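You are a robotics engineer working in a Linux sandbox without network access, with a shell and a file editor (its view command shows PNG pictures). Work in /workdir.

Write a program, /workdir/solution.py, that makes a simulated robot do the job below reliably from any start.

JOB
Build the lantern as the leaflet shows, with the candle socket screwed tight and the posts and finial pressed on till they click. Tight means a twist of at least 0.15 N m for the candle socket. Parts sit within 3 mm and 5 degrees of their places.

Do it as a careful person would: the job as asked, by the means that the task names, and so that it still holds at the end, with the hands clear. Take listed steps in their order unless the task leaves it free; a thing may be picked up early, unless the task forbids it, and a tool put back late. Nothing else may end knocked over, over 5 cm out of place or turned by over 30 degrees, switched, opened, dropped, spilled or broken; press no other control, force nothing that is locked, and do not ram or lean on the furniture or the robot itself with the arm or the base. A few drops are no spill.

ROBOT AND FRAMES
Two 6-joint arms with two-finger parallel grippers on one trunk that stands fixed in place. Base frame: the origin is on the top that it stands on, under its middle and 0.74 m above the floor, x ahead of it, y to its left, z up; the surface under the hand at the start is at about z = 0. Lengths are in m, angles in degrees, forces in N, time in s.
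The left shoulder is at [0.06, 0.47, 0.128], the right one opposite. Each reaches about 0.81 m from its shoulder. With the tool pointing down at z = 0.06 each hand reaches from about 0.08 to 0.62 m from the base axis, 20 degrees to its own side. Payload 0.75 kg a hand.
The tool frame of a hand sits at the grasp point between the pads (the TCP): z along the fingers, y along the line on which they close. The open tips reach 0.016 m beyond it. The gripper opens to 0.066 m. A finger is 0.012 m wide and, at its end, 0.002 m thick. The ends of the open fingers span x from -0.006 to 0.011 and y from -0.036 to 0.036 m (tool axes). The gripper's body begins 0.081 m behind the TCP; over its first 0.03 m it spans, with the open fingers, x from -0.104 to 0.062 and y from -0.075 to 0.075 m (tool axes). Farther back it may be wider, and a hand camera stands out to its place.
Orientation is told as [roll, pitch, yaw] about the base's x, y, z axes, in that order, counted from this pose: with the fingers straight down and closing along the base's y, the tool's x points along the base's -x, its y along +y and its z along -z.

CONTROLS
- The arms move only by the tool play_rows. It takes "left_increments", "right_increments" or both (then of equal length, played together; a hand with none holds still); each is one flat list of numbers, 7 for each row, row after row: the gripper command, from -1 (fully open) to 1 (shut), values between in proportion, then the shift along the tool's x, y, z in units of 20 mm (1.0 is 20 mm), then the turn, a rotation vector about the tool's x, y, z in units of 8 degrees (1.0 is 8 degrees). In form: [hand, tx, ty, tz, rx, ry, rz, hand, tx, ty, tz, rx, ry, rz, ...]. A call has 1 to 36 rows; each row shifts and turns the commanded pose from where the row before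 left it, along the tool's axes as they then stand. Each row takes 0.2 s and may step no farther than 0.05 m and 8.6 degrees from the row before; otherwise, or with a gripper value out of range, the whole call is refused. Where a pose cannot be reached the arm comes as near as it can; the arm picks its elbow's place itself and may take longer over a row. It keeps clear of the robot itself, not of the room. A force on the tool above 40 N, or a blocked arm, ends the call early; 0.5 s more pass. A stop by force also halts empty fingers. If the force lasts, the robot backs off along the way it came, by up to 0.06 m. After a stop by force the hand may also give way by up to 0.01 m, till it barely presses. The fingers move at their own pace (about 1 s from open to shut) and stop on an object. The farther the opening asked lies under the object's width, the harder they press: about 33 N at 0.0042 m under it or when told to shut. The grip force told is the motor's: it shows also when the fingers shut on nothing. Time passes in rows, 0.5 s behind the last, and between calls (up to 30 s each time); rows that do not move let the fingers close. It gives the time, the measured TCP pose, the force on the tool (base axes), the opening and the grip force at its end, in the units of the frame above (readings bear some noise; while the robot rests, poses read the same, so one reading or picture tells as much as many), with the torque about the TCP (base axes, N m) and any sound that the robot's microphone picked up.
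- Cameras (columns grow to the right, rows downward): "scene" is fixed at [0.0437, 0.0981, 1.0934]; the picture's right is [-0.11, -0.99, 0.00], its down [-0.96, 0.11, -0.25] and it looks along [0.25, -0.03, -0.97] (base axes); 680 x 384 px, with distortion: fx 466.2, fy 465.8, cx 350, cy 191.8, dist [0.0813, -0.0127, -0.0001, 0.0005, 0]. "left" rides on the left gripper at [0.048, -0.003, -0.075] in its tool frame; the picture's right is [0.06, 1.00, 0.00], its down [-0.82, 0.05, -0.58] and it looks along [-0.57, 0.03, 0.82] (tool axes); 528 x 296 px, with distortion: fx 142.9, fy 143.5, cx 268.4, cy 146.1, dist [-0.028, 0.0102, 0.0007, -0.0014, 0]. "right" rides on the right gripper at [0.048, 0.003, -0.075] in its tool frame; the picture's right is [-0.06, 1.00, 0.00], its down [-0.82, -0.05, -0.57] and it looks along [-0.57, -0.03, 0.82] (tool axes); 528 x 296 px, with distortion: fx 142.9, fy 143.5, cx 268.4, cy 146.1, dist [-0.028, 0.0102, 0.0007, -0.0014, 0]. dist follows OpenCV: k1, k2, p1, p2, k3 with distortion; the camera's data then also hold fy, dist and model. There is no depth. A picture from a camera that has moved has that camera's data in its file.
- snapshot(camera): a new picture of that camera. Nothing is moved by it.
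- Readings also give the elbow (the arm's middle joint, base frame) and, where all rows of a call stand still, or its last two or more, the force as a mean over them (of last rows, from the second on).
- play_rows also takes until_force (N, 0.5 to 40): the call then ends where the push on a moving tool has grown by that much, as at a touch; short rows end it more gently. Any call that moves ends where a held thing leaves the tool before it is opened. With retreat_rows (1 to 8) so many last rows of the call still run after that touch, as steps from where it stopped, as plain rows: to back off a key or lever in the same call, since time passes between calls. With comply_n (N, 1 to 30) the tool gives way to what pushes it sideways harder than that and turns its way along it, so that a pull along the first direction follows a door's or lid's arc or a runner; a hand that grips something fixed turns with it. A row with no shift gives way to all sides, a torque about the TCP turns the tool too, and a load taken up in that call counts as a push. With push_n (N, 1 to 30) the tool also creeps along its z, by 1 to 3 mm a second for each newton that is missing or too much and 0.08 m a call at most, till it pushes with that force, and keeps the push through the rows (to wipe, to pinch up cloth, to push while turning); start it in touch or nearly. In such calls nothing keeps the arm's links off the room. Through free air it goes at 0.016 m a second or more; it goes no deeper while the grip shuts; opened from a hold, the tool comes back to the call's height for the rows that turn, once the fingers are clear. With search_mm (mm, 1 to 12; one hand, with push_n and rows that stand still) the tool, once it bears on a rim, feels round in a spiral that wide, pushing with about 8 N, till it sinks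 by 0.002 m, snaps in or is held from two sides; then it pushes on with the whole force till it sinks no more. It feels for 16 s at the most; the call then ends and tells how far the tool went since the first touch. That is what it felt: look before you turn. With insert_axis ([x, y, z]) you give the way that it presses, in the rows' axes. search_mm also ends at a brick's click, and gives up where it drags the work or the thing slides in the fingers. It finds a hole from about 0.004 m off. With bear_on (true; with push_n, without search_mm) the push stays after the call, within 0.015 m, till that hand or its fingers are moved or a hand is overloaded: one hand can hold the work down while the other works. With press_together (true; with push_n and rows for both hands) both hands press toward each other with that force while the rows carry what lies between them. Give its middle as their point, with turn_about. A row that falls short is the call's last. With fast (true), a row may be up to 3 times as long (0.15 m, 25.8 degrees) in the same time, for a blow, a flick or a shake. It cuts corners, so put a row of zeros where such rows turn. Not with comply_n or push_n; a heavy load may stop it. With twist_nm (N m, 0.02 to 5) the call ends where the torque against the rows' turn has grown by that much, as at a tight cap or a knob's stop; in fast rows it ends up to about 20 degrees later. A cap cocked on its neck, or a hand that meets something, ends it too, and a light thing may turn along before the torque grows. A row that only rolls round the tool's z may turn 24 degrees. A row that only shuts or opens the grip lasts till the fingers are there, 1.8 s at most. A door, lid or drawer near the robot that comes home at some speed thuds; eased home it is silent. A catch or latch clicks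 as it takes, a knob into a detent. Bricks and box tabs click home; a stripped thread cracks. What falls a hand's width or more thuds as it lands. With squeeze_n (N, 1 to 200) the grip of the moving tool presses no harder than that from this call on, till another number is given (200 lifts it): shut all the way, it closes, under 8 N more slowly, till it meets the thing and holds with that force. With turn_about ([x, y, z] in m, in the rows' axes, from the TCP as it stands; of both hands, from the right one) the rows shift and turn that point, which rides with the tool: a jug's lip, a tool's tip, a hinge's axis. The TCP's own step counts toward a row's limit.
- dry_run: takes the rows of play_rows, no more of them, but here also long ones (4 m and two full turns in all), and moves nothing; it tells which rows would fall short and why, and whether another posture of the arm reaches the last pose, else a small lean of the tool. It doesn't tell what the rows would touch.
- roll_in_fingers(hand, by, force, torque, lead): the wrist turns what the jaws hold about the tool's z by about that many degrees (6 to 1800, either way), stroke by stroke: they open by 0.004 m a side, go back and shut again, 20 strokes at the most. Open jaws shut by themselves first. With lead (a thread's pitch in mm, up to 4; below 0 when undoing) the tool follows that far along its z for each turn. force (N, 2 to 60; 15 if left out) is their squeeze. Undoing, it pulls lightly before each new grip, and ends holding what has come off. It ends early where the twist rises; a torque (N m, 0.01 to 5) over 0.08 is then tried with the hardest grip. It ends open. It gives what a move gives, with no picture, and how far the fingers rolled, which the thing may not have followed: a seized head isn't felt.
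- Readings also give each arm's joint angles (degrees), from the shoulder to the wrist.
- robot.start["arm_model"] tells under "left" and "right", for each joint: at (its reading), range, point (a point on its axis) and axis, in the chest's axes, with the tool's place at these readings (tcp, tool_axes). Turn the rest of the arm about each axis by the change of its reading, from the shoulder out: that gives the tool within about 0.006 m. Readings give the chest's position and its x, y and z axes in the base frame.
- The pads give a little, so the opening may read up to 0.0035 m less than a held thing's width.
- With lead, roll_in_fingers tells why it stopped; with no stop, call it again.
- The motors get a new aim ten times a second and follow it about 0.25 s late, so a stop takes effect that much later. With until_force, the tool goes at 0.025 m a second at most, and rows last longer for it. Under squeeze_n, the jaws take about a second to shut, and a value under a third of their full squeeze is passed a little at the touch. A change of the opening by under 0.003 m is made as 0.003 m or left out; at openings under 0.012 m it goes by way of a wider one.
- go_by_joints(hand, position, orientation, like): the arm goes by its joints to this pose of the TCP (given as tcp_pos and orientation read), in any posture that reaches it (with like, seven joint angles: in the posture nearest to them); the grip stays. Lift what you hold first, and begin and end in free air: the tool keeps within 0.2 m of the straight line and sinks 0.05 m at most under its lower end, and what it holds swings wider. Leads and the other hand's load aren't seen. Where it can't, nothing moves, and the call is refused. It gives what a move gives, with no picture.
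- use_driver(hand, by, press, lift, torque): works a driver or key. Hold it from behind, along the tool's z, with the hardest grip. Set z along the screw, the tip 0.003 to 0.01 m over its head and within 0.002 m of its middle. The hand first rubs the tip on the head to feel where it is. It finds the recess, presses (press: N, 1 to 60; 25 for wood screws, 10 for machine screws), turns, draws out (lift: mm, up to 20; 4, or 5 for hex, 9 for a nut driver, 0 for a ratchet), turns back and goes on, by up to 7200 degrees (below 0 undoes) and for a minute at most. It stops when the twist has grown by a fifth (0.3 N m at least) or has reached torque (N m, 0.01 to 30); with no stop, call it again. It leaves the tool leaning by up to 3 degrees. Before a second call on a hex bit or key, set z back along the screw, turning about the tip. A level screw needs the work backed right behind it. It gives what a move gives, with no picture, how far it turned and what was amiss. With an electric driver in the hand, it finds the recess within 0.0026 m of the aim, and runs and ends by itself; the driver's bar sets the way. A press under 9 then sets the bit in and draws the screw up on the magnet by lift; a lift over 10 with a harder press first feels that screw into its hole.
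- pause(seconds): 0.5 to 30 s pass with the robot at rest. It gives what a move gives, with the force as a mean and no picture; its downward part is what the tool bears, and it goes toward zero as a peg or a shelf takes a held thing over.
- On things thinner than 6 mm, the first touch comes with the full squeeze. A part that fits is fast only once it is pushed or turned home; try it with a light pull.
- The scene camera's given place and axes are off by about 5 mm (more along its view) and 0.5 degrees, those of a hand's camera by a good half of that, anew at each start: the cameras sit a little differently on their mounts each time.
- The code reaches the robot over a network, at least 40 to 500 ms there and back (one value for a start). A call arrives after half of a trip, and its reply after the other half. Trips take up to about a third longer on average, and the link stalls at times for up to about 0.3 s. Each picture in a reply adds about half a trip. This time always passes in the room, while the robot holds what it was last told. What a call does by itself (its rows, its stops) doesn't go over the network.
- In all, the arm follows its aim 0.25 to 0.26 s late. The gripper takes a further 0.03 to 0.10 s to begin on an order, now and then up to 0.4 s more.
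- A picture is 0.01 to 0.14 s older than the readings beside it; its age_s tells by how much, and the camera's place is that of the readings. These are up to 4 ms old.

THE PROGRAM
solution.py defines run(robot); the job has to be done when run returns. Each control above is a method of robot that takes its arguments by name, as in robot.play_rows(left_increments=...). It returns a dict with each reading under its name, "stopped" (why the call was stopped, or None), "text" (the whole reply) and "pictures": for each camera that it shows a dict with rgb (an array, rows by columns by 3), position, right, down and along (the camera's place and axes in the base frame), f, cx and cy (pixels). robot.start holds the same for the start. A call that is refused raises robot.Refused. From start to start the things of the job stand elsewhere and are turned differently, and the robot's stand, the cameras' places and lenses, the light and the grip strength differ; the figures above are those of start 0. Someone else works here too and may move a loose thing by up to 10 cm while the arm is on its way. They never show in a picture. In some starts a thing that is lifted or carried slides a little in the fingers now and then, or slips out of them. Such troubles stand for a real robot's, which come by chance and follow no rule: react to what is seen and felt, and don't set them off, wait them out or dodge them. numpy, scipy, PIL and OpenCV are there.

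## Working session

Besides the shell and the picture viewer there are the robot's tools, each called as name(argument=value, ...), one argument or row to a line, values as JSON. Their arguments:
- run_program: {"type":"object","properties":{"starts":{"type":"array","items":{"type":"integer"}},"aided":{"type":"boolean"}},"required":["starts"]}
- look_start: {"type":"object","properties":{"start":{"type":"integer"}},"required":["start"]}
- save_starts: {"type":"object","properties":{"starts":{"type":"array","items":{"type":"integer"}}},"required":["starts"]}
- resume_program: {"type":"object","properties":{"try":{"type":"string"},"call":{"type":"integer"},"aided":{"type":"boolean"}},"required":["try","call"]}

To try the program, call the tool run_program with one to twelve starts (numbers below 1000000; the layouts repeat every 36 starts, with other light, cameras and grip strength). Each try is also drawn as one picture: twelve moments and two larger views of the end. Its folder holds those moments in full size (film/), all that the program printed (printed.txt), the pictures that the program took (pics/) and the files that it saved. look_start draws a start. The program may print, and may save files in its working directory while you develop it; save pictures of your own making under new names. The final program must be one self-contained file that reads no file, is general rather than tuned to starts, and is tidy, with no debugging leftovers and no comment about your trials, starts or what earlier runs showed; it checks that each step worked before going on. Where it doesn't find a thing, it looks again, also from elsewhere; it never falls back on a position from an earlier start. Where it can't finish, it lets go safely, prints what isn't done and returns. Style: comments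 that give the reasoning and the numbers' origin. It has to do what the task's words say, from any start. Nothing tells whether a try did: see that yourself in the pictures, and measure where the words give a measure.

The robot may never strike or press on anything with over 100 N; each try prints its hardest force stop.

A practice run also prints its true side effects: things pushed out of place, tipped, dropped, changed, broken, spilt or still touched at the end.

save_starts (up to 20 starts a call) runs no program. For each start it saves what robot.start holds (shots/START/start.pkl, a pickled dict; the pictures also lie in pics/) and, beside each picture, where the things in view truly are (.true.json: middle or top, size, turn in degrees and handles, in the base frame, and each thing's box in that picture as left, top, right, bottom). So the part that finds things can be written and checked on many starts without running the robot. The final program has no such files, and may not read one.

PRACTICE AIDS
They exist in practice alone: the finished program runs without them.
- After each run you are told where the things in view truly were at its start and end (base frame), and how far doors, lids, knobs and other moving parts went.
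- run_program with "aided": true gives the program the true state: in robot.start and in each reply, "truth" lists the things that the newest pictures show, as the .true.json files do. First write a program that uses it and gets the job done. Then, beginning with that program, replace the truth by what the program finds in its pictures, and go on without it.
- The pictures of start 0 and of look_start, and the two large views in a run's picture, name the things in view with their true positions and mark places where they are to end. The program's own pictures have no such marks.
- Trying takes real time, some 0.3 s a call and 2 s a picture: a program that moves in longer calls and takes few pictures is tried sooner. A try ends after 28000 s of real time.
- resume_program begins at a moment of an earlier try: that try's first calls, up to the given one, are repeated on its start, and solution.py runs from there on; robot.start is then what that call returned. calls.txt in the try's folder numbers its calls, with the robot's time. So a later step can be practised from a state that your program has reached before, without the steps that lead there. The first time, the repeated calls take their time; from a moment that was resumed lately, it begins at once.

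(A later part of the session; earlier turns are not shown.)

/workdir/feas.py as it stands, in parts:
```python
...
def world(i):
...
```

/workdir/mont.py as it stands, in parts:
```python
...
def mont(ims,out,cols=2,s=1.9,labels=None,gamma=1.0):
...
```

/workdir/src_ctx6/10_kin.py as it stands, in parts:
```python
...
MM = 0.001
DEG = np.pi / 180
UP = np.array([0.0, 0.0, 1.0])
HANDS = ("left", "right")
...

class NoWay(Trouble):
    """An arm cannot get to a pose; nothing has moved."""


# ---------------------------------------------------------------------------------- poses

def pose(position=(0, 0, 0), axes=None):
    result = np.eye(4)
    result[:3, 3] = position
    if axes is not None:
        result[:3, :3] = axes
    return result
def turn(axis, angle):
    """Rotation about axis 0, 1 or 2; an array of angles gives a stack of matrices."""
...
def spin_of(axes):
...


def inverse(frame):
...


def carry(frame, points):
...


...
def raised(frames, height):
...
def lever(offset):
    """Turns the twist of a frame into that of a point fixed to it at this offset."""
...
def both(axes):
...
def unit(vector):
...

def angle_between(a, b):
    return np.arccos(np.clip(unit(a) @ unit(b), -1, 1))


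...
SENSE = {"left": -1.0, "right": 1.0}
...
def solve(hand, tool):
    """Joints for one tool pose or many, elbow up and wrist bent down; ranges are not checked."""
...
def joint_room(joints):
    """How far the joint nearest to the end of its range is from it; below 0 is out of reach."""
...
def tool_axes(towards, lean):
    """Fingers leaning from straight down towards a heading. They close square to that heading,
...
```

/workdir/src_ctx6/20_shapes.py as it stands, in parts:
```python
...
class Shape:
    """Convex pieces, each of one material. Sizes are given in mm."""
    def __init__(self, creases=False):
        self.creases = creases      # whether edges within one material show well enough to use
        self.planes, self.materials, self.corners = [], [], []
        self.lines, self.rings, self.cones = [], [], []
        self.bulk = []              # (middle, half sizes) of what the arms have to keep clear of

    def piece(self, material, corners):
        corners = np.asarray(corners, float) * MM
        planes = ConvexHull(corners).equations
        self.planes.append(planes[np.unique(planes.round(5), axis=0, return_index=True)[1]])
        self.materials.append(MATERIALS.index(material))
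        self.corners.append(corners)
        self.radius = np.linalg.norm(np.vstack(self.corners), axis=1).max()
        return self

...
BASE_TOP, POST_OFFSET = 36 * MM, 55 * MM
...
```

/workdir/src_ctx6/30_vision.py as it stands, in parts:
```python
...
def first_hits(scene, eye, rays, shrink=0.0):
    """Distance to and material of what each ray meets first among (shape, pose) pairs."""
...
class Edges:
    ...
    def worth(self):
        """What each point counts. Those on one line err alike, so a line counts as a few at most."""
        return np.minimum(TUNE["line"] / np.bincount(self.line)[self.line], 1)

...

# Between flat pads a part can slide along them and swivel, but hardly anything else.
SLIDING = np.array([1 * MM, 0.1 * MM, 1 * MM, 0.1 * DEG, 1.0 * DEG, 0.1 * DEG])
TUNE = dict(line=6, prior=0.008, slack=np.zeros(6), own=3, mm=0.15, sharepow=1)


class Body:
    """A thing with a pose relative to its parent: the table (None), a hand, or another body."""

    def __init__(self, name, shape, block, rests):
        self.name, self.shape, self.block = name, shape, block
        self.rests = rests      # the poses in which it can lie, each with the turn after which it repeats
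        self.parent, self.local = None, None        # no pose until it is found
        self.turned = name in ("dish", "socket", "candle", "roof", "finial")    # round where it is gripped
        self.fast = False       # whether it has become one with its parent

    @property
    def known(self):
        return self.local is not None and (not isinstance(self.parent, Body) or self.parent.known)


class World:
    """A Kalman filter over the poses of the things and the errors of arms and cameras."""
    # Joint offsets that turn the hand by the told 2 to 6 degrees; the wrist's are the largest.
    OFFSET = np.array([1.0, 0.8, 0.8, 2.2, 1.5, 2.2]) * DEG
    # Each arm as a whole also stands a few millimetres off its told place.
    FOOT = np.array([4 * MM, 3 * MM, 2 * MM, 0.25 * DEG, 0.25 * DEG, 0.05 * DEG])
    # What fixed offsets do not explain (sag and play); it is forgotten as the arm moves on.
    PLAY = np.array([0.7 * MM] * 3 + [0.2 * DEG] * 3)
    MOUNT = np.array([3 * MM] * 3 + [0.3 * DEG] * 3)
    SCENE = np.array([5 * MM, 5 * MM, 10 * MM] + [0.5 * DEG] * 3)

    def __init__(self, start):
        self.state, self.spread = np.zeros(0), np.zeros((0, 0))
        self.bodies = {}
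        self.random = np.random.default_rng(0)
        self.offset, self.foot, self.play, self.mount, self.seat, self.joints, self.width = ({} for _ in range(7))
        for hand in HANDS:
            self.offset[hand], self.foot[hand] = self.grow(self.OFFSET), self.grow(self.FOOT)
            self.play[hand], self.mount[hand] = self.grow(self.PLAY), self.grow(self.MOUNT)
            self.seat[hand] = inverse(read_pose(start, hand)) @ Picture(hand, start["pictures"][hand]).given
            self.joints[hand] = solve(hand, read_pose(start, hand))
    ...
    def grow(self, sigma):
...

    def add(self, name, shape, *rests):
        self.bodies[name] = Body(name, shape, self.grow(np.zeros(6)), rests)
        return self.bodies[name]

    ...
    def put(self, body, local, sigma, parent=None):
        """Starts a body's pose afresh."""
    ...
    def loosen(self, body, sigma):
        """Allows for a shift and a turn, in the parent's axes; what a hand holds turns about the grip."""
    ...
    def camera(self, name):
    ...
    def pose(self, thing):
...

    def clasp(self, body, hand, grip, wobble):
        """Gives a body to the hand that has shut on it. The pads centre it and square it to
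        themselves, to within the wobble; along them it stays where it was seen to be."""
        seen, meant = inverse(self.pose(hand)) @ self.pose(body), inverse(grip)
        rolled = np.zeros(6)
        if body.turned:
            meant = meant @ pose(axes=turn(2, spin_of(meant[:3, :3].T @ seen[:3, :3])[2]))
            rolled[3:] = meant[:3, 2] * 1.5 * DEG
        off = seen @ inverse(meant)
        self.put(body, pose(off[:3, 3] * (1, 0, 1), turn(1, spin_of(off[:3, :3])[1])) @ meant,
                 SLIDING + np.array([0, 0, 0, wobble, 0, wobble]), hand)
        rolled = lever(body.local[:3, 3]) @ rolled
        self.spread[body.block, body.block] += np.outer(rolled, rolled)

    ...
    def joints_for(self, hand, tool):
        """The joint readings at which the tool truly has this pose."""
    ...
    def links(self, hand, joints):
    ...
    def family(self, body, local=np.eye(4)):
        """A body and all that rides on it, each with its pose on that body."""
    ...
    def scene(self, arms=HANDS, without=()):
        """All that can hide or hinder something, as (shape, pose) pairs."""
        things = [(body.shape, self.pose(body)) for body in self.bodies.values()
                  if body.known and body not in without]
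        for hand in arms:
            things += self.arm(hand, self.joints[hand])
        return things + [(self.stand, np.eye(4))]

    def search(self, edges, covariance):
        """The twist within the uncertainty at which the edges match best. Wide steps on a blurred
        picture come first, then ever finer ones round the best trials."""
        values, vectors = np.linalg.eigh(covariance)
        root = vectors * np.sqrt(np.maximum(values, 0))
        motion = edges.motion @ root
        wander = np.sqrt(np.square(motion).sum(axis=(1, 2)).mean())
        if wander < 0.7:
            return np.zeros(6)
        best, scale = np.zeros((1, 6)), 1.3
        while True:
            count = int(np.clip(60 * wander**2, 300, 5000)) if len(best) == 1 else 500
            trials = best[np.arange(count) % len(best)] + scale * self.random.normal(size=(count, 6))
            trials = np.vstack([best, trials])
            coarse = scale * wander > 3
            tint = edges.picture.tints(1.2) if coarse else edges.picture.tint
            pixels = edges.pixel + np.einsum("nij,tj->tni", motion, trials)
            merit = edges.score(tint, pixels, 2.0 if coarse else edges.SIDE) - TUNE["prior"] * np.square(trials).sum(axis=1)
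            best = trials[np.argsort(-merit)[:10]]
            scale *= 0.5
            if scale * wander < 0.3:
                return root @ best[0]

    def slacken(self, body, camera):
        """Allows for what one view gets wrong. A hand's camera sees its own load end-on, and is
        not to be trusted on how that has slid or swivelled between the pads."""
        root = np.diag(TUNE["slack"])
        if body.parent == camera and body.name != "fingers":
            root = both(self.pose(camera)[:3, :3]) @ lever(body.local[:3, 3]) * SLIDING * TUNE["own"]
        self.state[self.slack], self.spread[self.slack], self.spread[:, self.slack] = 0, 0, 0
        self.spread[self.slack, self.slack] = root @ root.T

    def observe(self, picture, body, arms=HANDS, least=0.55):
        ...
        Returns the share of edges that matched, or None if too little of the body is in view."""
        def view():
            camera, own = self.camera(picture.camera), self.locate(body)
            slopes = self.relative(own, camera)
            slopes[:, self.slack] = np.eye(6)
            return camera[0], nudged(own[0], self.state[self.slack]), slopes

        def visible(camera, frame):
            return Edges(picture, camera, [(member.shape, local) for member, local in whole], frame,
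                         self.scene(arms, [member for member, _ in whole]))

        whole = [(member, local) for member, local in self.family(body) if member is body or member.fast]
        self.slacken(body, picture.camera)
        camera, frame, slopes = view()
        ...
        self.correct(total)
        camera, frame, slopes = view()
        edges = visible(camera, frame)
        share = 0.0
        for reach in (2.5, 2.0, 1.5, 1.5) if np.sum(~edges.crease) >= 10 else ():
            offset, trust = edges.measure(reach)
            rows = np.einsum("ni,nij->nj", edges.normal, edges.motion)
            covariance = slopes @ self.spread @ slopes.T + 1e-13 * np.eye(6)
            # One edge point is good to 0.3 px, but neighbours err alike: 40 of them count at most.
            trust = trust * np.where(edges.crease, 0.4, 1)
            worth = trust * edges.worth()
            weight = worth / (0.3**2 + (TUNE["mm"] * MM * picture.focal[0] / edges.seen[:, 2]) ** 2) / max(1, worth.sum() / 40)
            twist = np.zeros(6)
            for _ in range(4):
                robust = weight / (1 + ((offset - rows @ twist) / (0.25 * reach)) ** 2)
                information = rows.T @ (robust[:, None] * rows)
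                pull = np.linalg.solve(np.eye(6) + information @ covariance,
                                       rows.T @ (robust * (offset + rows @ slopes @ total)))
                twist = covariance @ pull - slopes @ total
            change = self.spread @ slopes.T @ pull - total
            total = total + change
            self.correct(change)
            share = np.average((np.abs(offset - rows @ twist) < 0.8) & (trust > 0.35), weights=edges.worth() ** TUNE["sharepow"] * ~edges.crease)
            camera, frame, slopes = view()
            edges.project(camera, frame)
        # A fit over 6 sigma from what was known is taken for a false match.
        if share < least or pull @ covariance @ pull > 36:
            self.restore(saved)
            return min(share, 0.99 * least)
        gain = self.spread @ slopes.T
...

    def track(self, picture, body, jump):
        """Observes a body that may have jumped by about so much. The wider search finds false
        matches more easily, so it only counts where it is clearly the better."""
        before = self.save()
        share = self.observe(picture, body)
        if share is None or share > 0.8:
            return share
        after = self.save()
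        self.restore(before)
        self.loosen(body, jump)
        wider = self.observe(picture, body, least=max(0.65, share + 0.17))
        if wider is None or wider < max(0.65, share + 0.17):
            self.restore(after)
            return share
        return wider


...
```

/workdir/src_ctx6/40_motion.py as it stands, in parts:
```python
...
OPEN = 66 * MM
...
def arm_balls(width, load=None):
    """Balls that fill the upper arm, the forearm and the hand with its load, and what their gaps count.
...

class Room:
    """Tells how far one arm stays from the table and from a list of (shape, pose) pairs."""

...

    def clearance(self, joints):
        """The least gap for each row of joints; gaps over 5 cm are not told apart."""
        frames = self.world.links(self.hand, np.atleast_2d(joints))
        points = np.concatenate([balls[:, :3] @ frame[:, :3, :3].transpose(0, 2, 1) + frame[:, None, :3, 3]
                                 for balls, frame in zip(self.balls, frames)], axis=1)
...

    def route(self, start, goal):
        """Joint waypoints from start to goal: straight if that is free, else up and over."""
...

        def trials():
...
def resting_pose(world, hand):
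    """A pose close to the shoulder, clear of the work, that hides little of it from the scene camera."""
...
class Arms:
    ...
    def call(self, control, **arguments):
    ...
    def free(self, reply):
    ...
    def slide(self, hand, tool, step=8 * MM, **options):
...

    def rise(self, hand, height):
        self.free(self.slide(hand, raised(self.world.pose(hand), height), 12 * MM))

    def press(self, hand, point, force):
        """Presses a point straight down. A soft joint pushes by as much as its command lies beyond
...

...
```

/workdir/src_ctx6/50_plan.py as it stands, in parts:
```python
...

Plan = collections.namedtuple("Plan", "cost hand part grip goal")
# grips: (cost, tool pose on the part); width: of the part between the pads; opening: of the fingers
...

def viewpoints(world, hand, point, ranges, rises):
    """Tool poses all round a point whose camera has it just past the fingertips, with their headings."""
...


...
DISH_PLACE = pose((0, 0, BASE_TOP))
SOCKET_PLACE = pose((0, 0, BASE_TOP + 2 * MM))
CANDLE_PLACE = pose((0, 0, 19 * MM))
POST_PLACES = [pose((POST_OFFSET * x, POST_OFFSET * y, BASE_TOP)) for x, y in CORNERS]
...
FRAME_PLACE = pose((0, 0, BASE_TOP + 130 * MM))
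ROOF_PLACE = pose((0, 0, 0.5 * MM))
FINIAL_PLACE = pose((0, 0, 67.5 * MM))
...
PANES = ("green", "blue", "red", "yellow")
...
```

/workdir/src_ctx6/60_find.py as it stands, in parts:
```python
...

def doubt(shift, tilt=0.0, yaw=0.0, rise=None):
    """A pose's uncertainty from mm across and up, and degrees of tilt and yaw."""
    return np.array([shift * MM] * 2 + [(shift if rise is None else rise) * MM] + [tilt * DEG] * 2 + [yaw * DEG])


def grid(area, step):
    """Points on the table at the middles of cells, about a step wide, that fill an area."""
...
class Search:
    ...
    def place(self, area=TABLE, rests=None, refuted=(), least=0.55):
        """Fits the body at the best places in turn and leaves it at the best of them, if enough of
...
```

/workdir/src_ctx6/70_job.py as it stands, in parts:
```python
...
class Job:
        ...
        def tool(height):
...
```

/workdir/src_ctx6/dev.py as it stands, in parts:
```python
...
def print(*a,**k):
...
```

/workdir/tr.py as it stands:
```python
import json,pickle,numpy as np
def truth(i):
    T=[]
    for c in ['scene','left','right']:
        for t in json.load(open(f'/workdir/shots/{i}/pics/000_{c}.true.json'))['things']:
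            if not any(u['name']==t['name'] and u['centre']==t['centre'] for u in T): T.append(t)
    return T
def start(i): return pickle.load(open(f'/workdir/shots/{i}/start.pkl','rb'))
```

```bash
cd /workdir && export OMP_NUM_THREADS=1 OPENBLAS_NUM_THREADS=1 && cat > t21.py <<'E'
from dev_env import *
import feas
for i in range(36):
    W=feas.world(i);eye=W.camera('scene')[0][:3,3];out=[]
    for h in HANDS: W.joints[h]=solve(h,resting_pose(W,h))
    for n,b in W.bodies.items():
        if n in('shelves','leaflet') or n[:4]=='post' or n in PANES: continue
        P=carry(W.pose(b),np.vstack(b.shape.corners));d=np.linalg.norm(P-eye,axis=1)
        sc=W.scene(without=[x for k,x in W.bodies.items() if x is b or (n=='holder' and k[:4]=='post') or (n=='rack' and k in PANES)])
        hid=np.mean(first_hits(sc,eye,unit(P-eye))[0]<d)
        if hid>.15: out.append('%s %.2f'%(n,hid))
    miss_=[n for n in('base','dish','socket','candle','finial','frame','roof','holder','rack') if n not in W.bodies]
    if out or miss_: print(i,out,'no truth:',miss_)
print({h:solve(h,resting_pose(W,h))/DEG for h in HANDS})
E
python3 t21.py
```

```text
4 ['candle 1.00', 'finial 1.00'] no truth: []
5 ['base 0.58', 'dish 1.00', 'candle 0.50', 'socket 0.96'] no truth: []
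14 ['candle 0.47'] no truth: []
28 ['candle 0.38'] no truth: []
{'left': array([-20.    , -27.7875,  87.3922,  -0.    ,  80.3954,   0.    ]), 'right': array([-20.    , -28.2239, 102.9199,   0.    , 105.304 ,   0.    ])}
```

```bash
cd /workdir && python3 -c "
from mont import mont
from tr import *
import numpy as np
mont([start(i)['pictures']['scene']['rgb'] for i in (4,5,14,28)],'v/a.png',cols=2,s=1,labels=[4,5,14,28])
for i in (4,5,14,28): print(np.round(start(i)['pictures']['scene']['position'],3),[(t['name'],t['centre']) for t in truth(i) if t['name'].split()[-1] in('candle','finial','dish','socket','base')])
"; grep -h "stopped in" runs/*/texts.txt runs/*/log.txt | sed 's/.*stopped in/stopped in/;s/[0-9.]\+/N/g' | cut -c1-200 | sort | uniq -c
```

```text
[-0.247 -0.172  1.364] [('lantern base', [0.224, 0.013, 0.026]), ('drip dish', [0.417, 0.097, 0.006]), ('lantern candle', [0.086, 0.266, 0.031]), ('candle socket', [0.359, 0.345, 0.015]), ('roof finial', [0.068, 0.103, 0.013])]
[-0.284  1.105  1.322] [('lantern base', [0.346, 0.062, 0.026]), ('drip dish', [0.09, 0.207, 0.006]), ('lantern candle', [0.487, 0.268, 0.031]), ('candle socket', [0.451, 0.21, 0.015]), ('roof finial', [0.183, 0.394, 0.013])]
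[ 0.011 -0.489  0.934] [('lantern base', [0.224, 0.061, 0.026]), ('drip dish', [0.18, 0.28, 0.006]), ('lantern candle', [0.323, 0.506, 0.031]), ('candle socket', [0.373, 0.433, 0.015]), ('roof finial', [0.353, 0.209, 0.013])]
[-0.133 -0.092  1.06 ] [('lantern base', [0.28, -0.009, 0.026]), ('drip dish', [0.213, 0.311, 0.006]), ('lantern candle', [0.04, 0.173, 0.031]), ('candle socket', [0.09, 0.008, 0.015]), ('roof finial', [0.138, 0.115, 0.013])]
      1 stopped in row N (left hand): the arm was blocked (hand on the other arm); the commanded pose is now the measured one
      1 stopped in row N (left hand): the arm was blocked (hand on the other arm); the commanded pose is now the measured one {'stops so far': N}
      5 stopped in row N (left hand): the force on the tool passed its limit at N N (the readings are from after the stop); the commanded pose is now the measured one
      3 stopped in row N (left hand): the force on the tool passed its limit at N N (the readings are from after the stop); the commanded pose is now the measured one {'stops so far': 'N, the hardest at N N'}
      1 stopped in row N (left hand): the held thing left the tool; the commanded pose is now the measured one'] [([N, N], N, -N), ([N, N], N, N), ([N, N], N, N)]
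      2 stopped in row N (left hand): the torque grew by the amount asked; the commanded pose is now the measured one
      2 stopped in row N (left hand): the torque grew by the amount asked; the commanded pose is now the measured one 
      3 stopped in row N (left hand): the torque grew by the amount asked; the commanded pose is now the measured one'] [([N, N], N, -N), ([N, N], N, N), ([N, N], N, N)]
```

View /workdir/v/a.png

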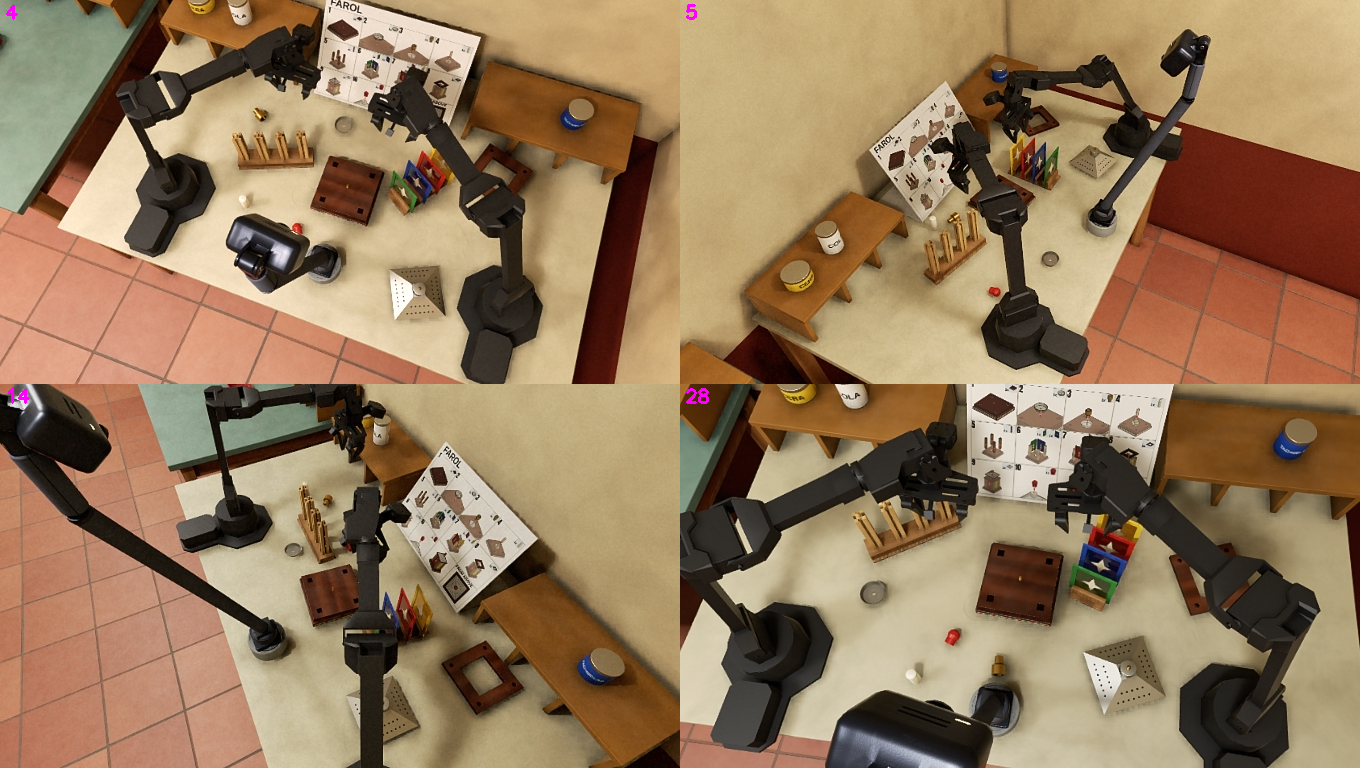

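```bash
cd /workdir && python3 - <<'E'
import re
def sub(f,a,b,n=1):
    s=open(f).read();assert s.count(a)>=1,(f,a);assert n==0 or s.count(a)==n,(f,a,s.count(a));open(f,'w').write(s.replace(a,b))
f='src/10_kin.py'
sub(f,'''class NoWay(Trouble):
    """An arm cannot get to a pose; nothing has moved."""
''','''class NoWay(Trouble):
    """An arm cannot get to a pose; nothing has moved."""


class Missing(Trouble):
    """A thing is not where it was thought to be."""

    def __init__(self, body, text="is not where it was"):
        super().__init__(f"the {body.name} {text}")
        self.body = body
''')
sub(f,'''def angle_between(a, b):
    return np.arccos(np.clip(unit(a) @ unit(b), -1, 1))
''','''def doubt(shift, tilt=0.0, yaw=0.0, rise=None):
    """A pose's uncertainty from mm across and up, and degrees of tilt and yaw."""
    return np.array([shift * MM] * 2 + [(shift if rise is None else rise) * MM] + [tilt * DEG] * 2 + [yaw * DEG])
''')
f='src/20_shapes.py'
sub(f,'''        self.planes, self.materials, self.corners = [], [], []
''','''        self.planes, self.materials, self.corners, self.radius = [], [], np.zeros((0, 3)), 0.0
''')
sub(f,'''        self.corners.append(corners)
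        self.radius = np.linalg.norm(np.vstack(self.corners), axis=1).max()
''','''        self.corners = np.vstack([self.corners, corners])
        self.radius = np.linalg.norm(self.corners, axis=1).max()
''')
f='src/30_vision.py'
sub(f,'np.minimum(TUNE["line"] / np.bincount','np.minimum(6 / np.bincount')
sub(f,'so a line counts as a few at most','so a line counts as six at most')
sub(f,'TUNE["prior"]','0.008')
sub(f,'TUNE["mm"]','0.15')
sub(f,'edges.worth() ** TUNE["sharepow"] * ~edges.crease','edges.worth() * ~edges.crease')
sub(f,'            # One edge point is good to 0.3 px, but neighbours err alike: 40 of them count at most.\n','            # An edge point is good to 0.3 px and the shapes to 0.15 mm; 40 points count at most.\n')
s=open(f).read()
a=s.index('# Between flat pads a part');b=s.index('class World:')
s=s[:a]+'''# Between flat pads a part can slide along them and swivel, but hardly anything else.
SLIDING = np.array([1 * MM, 0.1 * MM, 1 * MM, 0.1 * DEG, 1.0 * DEG, 0.1 * DEG])
MATCH = 0.55        # the share of its edges that must match for a thing to count as seen


def seen(share):
    return share is not None and share >= MATCH


class Body:
    """A thing with a pose relative to its parent: the table (None), a hand, or another body."""

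    def __init__(self, name, shape, block, rests, turned=False, slender=False, wobble=0.15, rough=0):
        self.name, self.shape, self.block = name, shape, block
        self.rests = rests      # the poses in which it can lie, each with the turn after which it repeats
        self.turned = turned    # whether it is round where it is gripped
        self.slender = slender  # whether the hand that holds it sees it end-on
        self.wobble = wobble    # how far, in degrees, it can rock between the pads
        self.rough = rough      # how far, in mm, it may differ from its shape with all that is on it
        self.parent, self.local = None, None        # no pose until it is found
        self.haze = Shape()     # the room to keep out of until then
        self.fast = False       # whether it has become one with its parent

    @property
    def known(self):
        return self.local is not None and (not isinstance(self.parent, Body) or self.parent.known)

    @property
    def root(self):
        return self.parent.root if isinstance(self.parent, Body) else self

    @property
    def give(self):
        """The ways in which it can move unseen, each by about a millimetre."""
        if self.parent in HANDS:
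            return SLIDING + self.wobble * DEG * np.array([0, 0, 0, 1, 0, 1])
        return doubt(1, 1, 1) if self.parent else doubt(1, 0, 0.1 / self.shape.radius, 0)


'''+s[b:]
open(f,'w').write(s)
sub(f,'''    def add(self, name, shape, *rests):
        self.bodies[name] = Body(name, shape, self.grow(np.zeros(6)), rests)''','''    def add(self, name, shape, *rests, **traits):
        self.bodies[name] = Body(name, shape, self.grow(np.zeros(6)), rests, **traits)''')
sub(f,'def clasp(self, body, hand, grip, wobble):','def clasp(self, body, hand, grip):')
sub(f,'themselves, to within the wobble; along them','themselves, to within its wobble; along them')
sub(f,'''        seen, meant = inverse(self.pose(hand)) @ self.pose(body), inverse(grip)''','''        before, meant = inverse(self.pose(hand)) @ self.pose(body), inverse(grip)''')
sub(f,'meant[:3, :3].T @ seen[:3, :3]','meant[:3, :3].T @ before[:3, :3]')
sub(f,'off = seen @ inverse(meant)','off = before @ inverse(meant)')
sub(f,'''        self.put(body, pose(off[:3, 3] * (1, 0, 1), turn(1, spin_of(off[:3, :3])[1])) @ meant,
                 SLIDING + np.array([0, 0, 0, wobble, 0, wobble]), hand)
''','''        self.put(body, pose(off[:3, 3] * (1, 0, 1), turn(1, spin_of(off[:3, :3])[1])) @ meant, np.zeros(6), hand)
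        self.loosen(body, body.give)
''')
sub(f,'''        things = [(body.shape, self.pose(body)) for body in self.bodies.values()
                  if body.known and body not in without]''','''        things = [(body.shape, self.pose(body)) if body.known else (body.haze, np.eye(4))
                  for body in self.bodies.values() if body not in without]''')
s=open(f).read()
a=s.index('    def slacken(');b=s.index('        def view():')
s=s[:a]+'''    def slacken(self, body, camera, rough):
        """Allows for what one view gets wrong. A camera that sees its own hand's load end-on is not
        to be trusted on how that has slid or swivelled between the pads."""
        root = np.diag(rough * doubt(1, 0.3, 0.5))
        if body.parent == camera and body.slender:
            root = both(self.pose(camera)[:3, :3]) @ lever(body.local[:3, 3]) * SLIDING * 3
        self.state[self.slack], self.spread[self.slack], self.spread[:, self.slack] = 0, 0, 0
        self.spread[self.slack, self.slack] = root @ root.T

    def observe(self, picture, body, whole=False, least=MATCH, arms=HANDS):
        """Fits a body's edges to a picture and, if they match, lets the filter learn from it. What
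        is fast on it counts too, and with whole also what stands loose on it. Returns the share of
        edges that matched, or None if too little of the body is in view."""
'''+s[b:]
open(f,'w').write(s)
sub(f,'''for member, local in whole], frame,
                         self.scene(arms, [member for member, _ in whole]))

        whole = [(member, local) for member, local in self.family(body) if member is body or member.fast]
        self.slacken(body, picture.camera)''','''for member, local in parts], frame,
                         self.scene(arms, [member for member, _ in parts]))

        rough = max(body.rough, whole)
        parts = [(member, local) for member, local in self.family(body) if member is body or member.fast or rough]
        self.slacken(body, picture.camera, rough)''')
sub(f,'''    def track(self, picture, body, jump):
        """Observes a body that may have jumped by about so much.''','''    def track(self, picture, body, jump, whole=False):
        """Observes a body that may have jumped by so many times its give.''')
sub(f,'''give. The wider search finds false
        matches more''','''give. The wider search finds
        false matches more''')
sub(f,'share = self.observe(picture, body)\n','share = self.observe(picture, body, whole)\n')
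sub(f,'''        self.loosen(body, jump)
        wider = self.observe(picture, body, least=max(0.65, share + 0.17))
        if wider is None or wider < max(0.65, share + 0.17):''','''        self.loosen(body, jump * body.give)
        least = max(0.65, share + 0.17)
        wider = self.observe(picture, body, whole, least)
        if wider is None or wider < least:''')

f='src/40_motion.py'
sub(f,'''        frames = self.world.links(self.hand, np.atleast_2d(joints))
''','''        if np.ndim(joints) == 2 and len(joints) > 400:
            return np.concatenate([self.clearance(some) for some in np.array_split(joints, len(joints) // 200)])
        frames = self.world.links(self.hand, np.atleast_2d(joints))
''')
s=open(f).read()
a=s.index('    def rise(');b=s.index('    def press(')
s=s[:a]+'''    def sink(self, hand, tool, step):
        """Slides gently down to a pose and tells how far short of it the tool stays. The force
        reading also jumps as friction changes, so a stop only counts once the tool gets no farther."""
        short = np.inf
        while True:
            stopped = self.slide(hand, tool, step, until_force=10)["stopped"]
            before, short = short, self.world.pose(hand)[2, 3] - tool[2, 3]
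            if not stopped or min(short, before - short) < 2 * MM:
                return short

    def heights(self, hand, most):
        """Heights up to the most to which the tool can rise straight, and the joints there."""
        heights = np.linspace(0, most, 21)
        joints = self.world.joints_for(hand, raised([self.world.pose(hand)] * len(heights), heights))
        reached = np.logical_and.accumulate((joint_room(joints) > -4 * DEG) | (heights == 0))
        return heights[reached], joints[reached]

    def rise(self, hand, height):
        self.free(self.slide(hand, raised(self.world.pose(hand), self.heights(hand, height)[0][-1]), 12 * MM))

    def withdraw(self, hand):
        """Rises straight until the hand and its load are 2 cm clear of everything."""
        heights, joints = self.heights(hand, 0.2)
        height = heights[np.minimum(self.room(hand).clearance(joints), 0.02).argmax()]
        if height > 0:
            self.rise(hand, height)

    def roll(self, hand, angle, step, **options):
        """Turns the tool about its own z, which takes the last joint alone."""
        count = int(abs(angle) / step) + 1
        row = [1 - 2 * self.opening[hand] / OPEN, 0, 0, 0, 0, 0, angle / count / (8 * DEG)]
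        self.call("play_rows", **{hand + "_increments": row * count}, **options)
        turned = self.aim[hand] + (0, 0, 0, 0, 0, SENSE[hand] * angle)
        self.aim[hand] = self.world.joints[hand] if self.reply["stopped"] else turned
        return self.reply

'''+s[b:]
open(f,'w').write(s)

f='src/50_plan.py'
s=open(f).read()
a=s.index('Plan = collections');b=s.index('def viewpoints(')
s=s[:a]+'''Plan = collections.namedtuple("Plan", "cost hand grip goal")
# grips: (cost, tool pose on the part); width: of the part between the pads; opening: of the fingers
# round it; squeeze in N; lift: what frees it from where it stands; stroke: its way into its place.
Handling = collections.namedtuple("Handling", "grips width opening squeeze lift stroke")
ALL_ROUND = np.arange(24) * 15 * DEG
SQUARE = np.arange(4) * 90 * DEG
STANDOFF = 50 * MM      # how far over a grip the free travel ends: the fingers then clear every part
HOVER = 25 * MM         # and how far over the start of a stroke


def pinches(point, depth, headings, leans, cost=0.0, middle=2.5):
    """Grips with the fingertips so many mm past a point. The fingers' middle lies 2.5 mm along the tool's x."""
    return [(cost, pose(np.array(point) * MM, tool_axes(towards, lean * DEG)) @ pose(np.array([-middle, 0, depth - 16]) * MM))
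            for towards in headings for lean in leans]


def pane_grips():
    """On the top border, best in its middle, where the pane hangs straight."""
    return sum((pinches((along, 0, 119), 11, SQUARE[::2], range(-40, 71, 10), abs(along) / 40)
                for along in (0, 14, -14, 26, -26)), [])


def frame_grips():
    """Across a bar, as deep as the table allows."""
    grips = []
    for side, along, lean in itertools.product(SQUARE, (0, 18, -18), range(-35, 56, 10)):
        low = 2.2 + 5 * np.cos(lean * DEG) + 5 * abs(np.sin(lean * DEG))
        grips += [(cost, pose(axes=turn(2, side)) @ grip)
                  for cost, grip in pinches((along, 56, low), 5, SQUARE[::2], [lean], abs(along) / 30)]
    return grips


def handling(grips, width, spare, squeeze, lift, stroke):
    return Handling(grips, width * MM, min((width + 2 * spare) * MM, OPEN), squeeze, lift * MM, stroke * MM)


# Grips that lean by 45 degrees or so on a lying part lean as much the other way once it stands.
# A round part's roll is arbitrary: lying, it is taken to have its y axis level, and so its grips
# need only two headings for that. Thin tin and wax get a light squeeze.
DISH = handling(pinches((0, 0, 11), 8.3, ALL_ROUND, (0, 12, -12, 24)), 55, 6, 8, 25, 17)
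SOCKET = handling(pinches((0, 0, 29), 8, ALL_ROUND, range(-135, 136, 9)), 28.5, 7, 200, 30, 12)
# Screwing turns the hand round its own axis, which has to be the socket's.
SCREWING = handling(pinches((0, 0, 30), 9, ALL_ROUND, [0], middle=0), 28.5, 7, 200, 0, 0)
CANDLE = handling(pinches((0, 0, 44), 11, ALL_ROUND, range(-90, 91, 10)), 20, 8, 15, 25, 20)
POST = handling(pinches((0, 0, 114), 14, SQUARE, range(-90, 91, 10)), 23, 6, 200, 30, 15)
PANE = handling(pane_grips(), 4, 7, 200, 40, 131)
FRAME = handling(frame_grips(), 32, 7, 200, 25, 12)
ROOF = handling(pinches((0, 0, 60), 8, ALL_ROUND, range(-30, 61, 10)), 32, 7, 200, 25, 13)
FINIAL = handling(pinches((0, 0, 19.4), 8, ALL_ROUND, range(-90, 91, 6)), 28, 7, 200, 30, 12)


def turned(frame, headings, cost=0.0):
    """Places that differ by a turn about the upright."""
    return [(cost, pose(frame[:3, 3], turn(2, towards) @ frame[:3, :3])) for towards in headings]


def strain(room, tools, heights):
    """A cost for each tool pose, also raised by some heights: 0 where the joints and the gaps are
    roomy, growing as either gets tight, infinite where it cannot be done."""
    _, first, back = np.unique(tools.reshape(-1, 16).round(4) + 0.0, axis=0, return_index=True, return_inverse=True)
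    distinct = tools.reshape(-1, 4, 4)[first]
    joints = np.array([room.world.joints_for(room.hand, raised(distinct, height)) for height in heights])
    spare = joint_room(joints).min(axis=0)
    # The fingers must close level, and the wrist must not have to swing over on the way up.
    spare[(np.abs(distinct[:, 2, 1]) > 0.12) | (np.abs(joints[-1] - joints[0]).max(axis=1) > 70 * DEG)] = -1
    gap = np.where(spare > -2 * DEG, 0.05, -1.0)
    for rows in joints:
        some = np.flatnonzero(gap > -2 * MM)
        if len(some):
            gap[some] = np.minimum(gap[some], room.clearance(rows[some]))
    cost = (np.maximum(1 - spare / (10 * DEG), 0) * 1.5 + np.maximum(-spare / DEG, 0) * 2
            + np.maximum(1 - gap / (15 * MM), 0) + np.maximum(1 - gap / (5 * MM), 0) * 4 + np.maximum(-gap / MM, 0) * 3
            + np.square(joints[0][:, [3, 5]] / (170 * DEG)).sum(axis=1) * 0.4)
    # A stretched arm is sluggish and turns each move's noise into a wide swing of elbow and wrist.
    cost += np.maximum((75 * DEG - joints[:, :, 2].min(axis=0)) / (25 * DEG), 0) ** 2
    return np.where(gap > -2 * MM, cost, np.inf)[back.ravel()].reshape(tools.shape[:-2])


def slant(tools):
    """Upright fingers see and press best; leaning ones do better with the camera under them."""
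    return (np.arccos(np.clip(-tools[..., 2, 2], -1, 1)) / (40 * DEG)) ** 2 * np.where(tools[..., 2, 0] > 0, 0.75, 0.5)


def taking(world, hand, how, frames):
    """The cost of each grip on a part at each of some poses."""
    costs, grips = (np.array(column) for column in zip(*how.grips))
    tools = np.array(frames)[:, None] @ grips
    room = Room(world, hand, world.scene(()), arm_balls(how.opening))
    return costs + slant(tools) + strain(room, tools, (0, STANDOFF / 2, STANDOFF))


def placing(world, hand, part, how, grips, goals):
    """The cost of each (cost, pose) goal with each grip."""
    costs, frames = (np.array(column) for column in zip(*goals))
    tools = frames[:, None] @ grips
    room = Room(world, hand, world.scene((), [part]), arm_balls(how.opening))
    return costs[:, None] + slant(tools) + strain(room, tools, (0, how.stroke, max(how.stroke + HOVER, STANDOFF)))


def choose(world, part, how, goals, starts=None):
    """The hand, the grip and the goal's number that take a part to one of its goals with the least
    strain: one plan for each pose that it might start from, or for the one that it has."""
    starts = [world.pose(part)] if starts is None else starts
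    plans = [Plan(np.inf, None, None, None)] * len(starts)
    for hand in HANDS:
        first = taking(world, hand, how, starts)
        usable = np.flatnonzero(np.isfinite(first).any(axis=0))
        if len(usable):
            grips = np.array([how.grips[index][1] for index in usable])
            second = placing(world, hand, part, how, grips, goals)
            for start, costs in enumerate(first[:, usable] + second.min(axis=0)):
                best = costs.argmin()
                if costs[best] < plans[start].cost:
                    plans[start] = Plan(costs[best], hand, grips[best], second[:, best].argmin())
    return plans


def free_spots(world, part, count=8):
    """Spots of bare table, spread out, on which a part can be set down for a change of grip."""
    spots = grid(np.array([(0.1, -0.3), (0.46, 0.42)]), 0.02)
    gaps = gaps_to(world.scene((), [part]), spots + 0.01 * UP, 0.2)
    merit = np.minimum(gaps - part.shape.radius, 0.06) - 0.1 * np.linalg.norm(spots - (0.27, 0.05, 0), axis=1)
    merit[gaps < part.shape.radius + 0.015] = -np.inf
    chosen = []
    while len(chosen) < count and np.isfinite(merit.max()):
        chosen.append(spots[merit.argmax()])
        merit[np.linalg.norm(spots - chosen[-1], axis=1) < 0.07] = -np.inf
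    return chosen


'''+s[b:]
s=s.replace('''SOCKET_PLACE = pose((0, 0, BASE_TOP + 2 * MM))
''','''SOCKET_START = pose((0, 0, BASE_TOP + 5 * MM))      # on the start of the thread
SOCKET_PLACE = pose((0, 0, BASE_TOP + 2 * MM))      # three turns of 1 mm farther down, on the dish
''').replace("ROOF_PLACE = pose((0, 0, 0.5 * MM))","ROOF_PLACE = pose((0, 0, 0.8 * MM))")
open(f,'w').write(s)

f='src/40_motion.py'
s=open(f).read()
a=s.index('class Room:');b=s.index('    def route(')
s=s[:a]+'''def gaps_to(things, points, far):
    """How far each point is from the bulk of some (shape, pose) pairs, as long as that is not far."""
    gaps, squares = np.full(len(points), far), np.square(points).sum(axis=1)
    for shape, frame in things:
        for middle, half in shape.bulk:
            middle = carry(frame, middle)
            near = np.flatnonzero(squares - 2 * points @ middle + middle @ middle < (np.linalg.norm(half) + far) ** 2)
            local = np.abs((points[near] - middle) @ frame[:3, :3])
            beyond = (local if len(half) == 3 else np.c_[np.hypot(local[:, 0], local[:, 1]), local[:, 2]]) - half
            distance = np.linalg.norm(np.maximum(beyond, 0), axis=1) + np.minimum(beyond.max(axis=1), 0)
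            gaps[near] = np.minimum(gaps[near], distance)
    return gaps


class Room:
    """Tells how far one arm stays from the table and from a list of (shape, pose) pairs."""

    def __init__(self, world, hand, things, balls, table=True):
        self.world, self.hand, self.things, self.balls, self.table = world, hand, things, balls, table
        self.radius, self.gain = np.vstack(balls)[:, 3:].T

    def clearance(self, joints):
        """The least gap for each row of joints; gaps over 5 cm are not told apart."""
        joints = np.atleast_2d(joints)
        if len(joints) >= 400:
            return np.concatenate([self.clearance(some) for some in np.array_split(joints, len(joints) // 200)])
        points = np.concatenate([balls[:, :3] @ frame[:, :3, :3].transpose(0, 2, 1) + frame[:, None, :3, 3]
                                 for balls, frame in zip(self.balls, self.world.links(self.hand, joints))], axis=1)
        gaps = gaps_to(self.things, points.reshape(-1, 3), 0.11).reshape(points.shape[:2])
        if self.table:
            gaps = np.minimum(gaps, points[..., 2])
        return np.minimum(((gaps - self.radius) * self.gain).min(axis=1), 0.05)

'''+s[b:]
open(f,'w').write(s)
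E
grep -n "angle_between" src/*.py | head; python3 -c "
import glob
for f in sorted(glob.glob('/workdir/src/[0-9]*.py')): compile(open(f).read(),f,'exec')"
```

```text
(no output)
```

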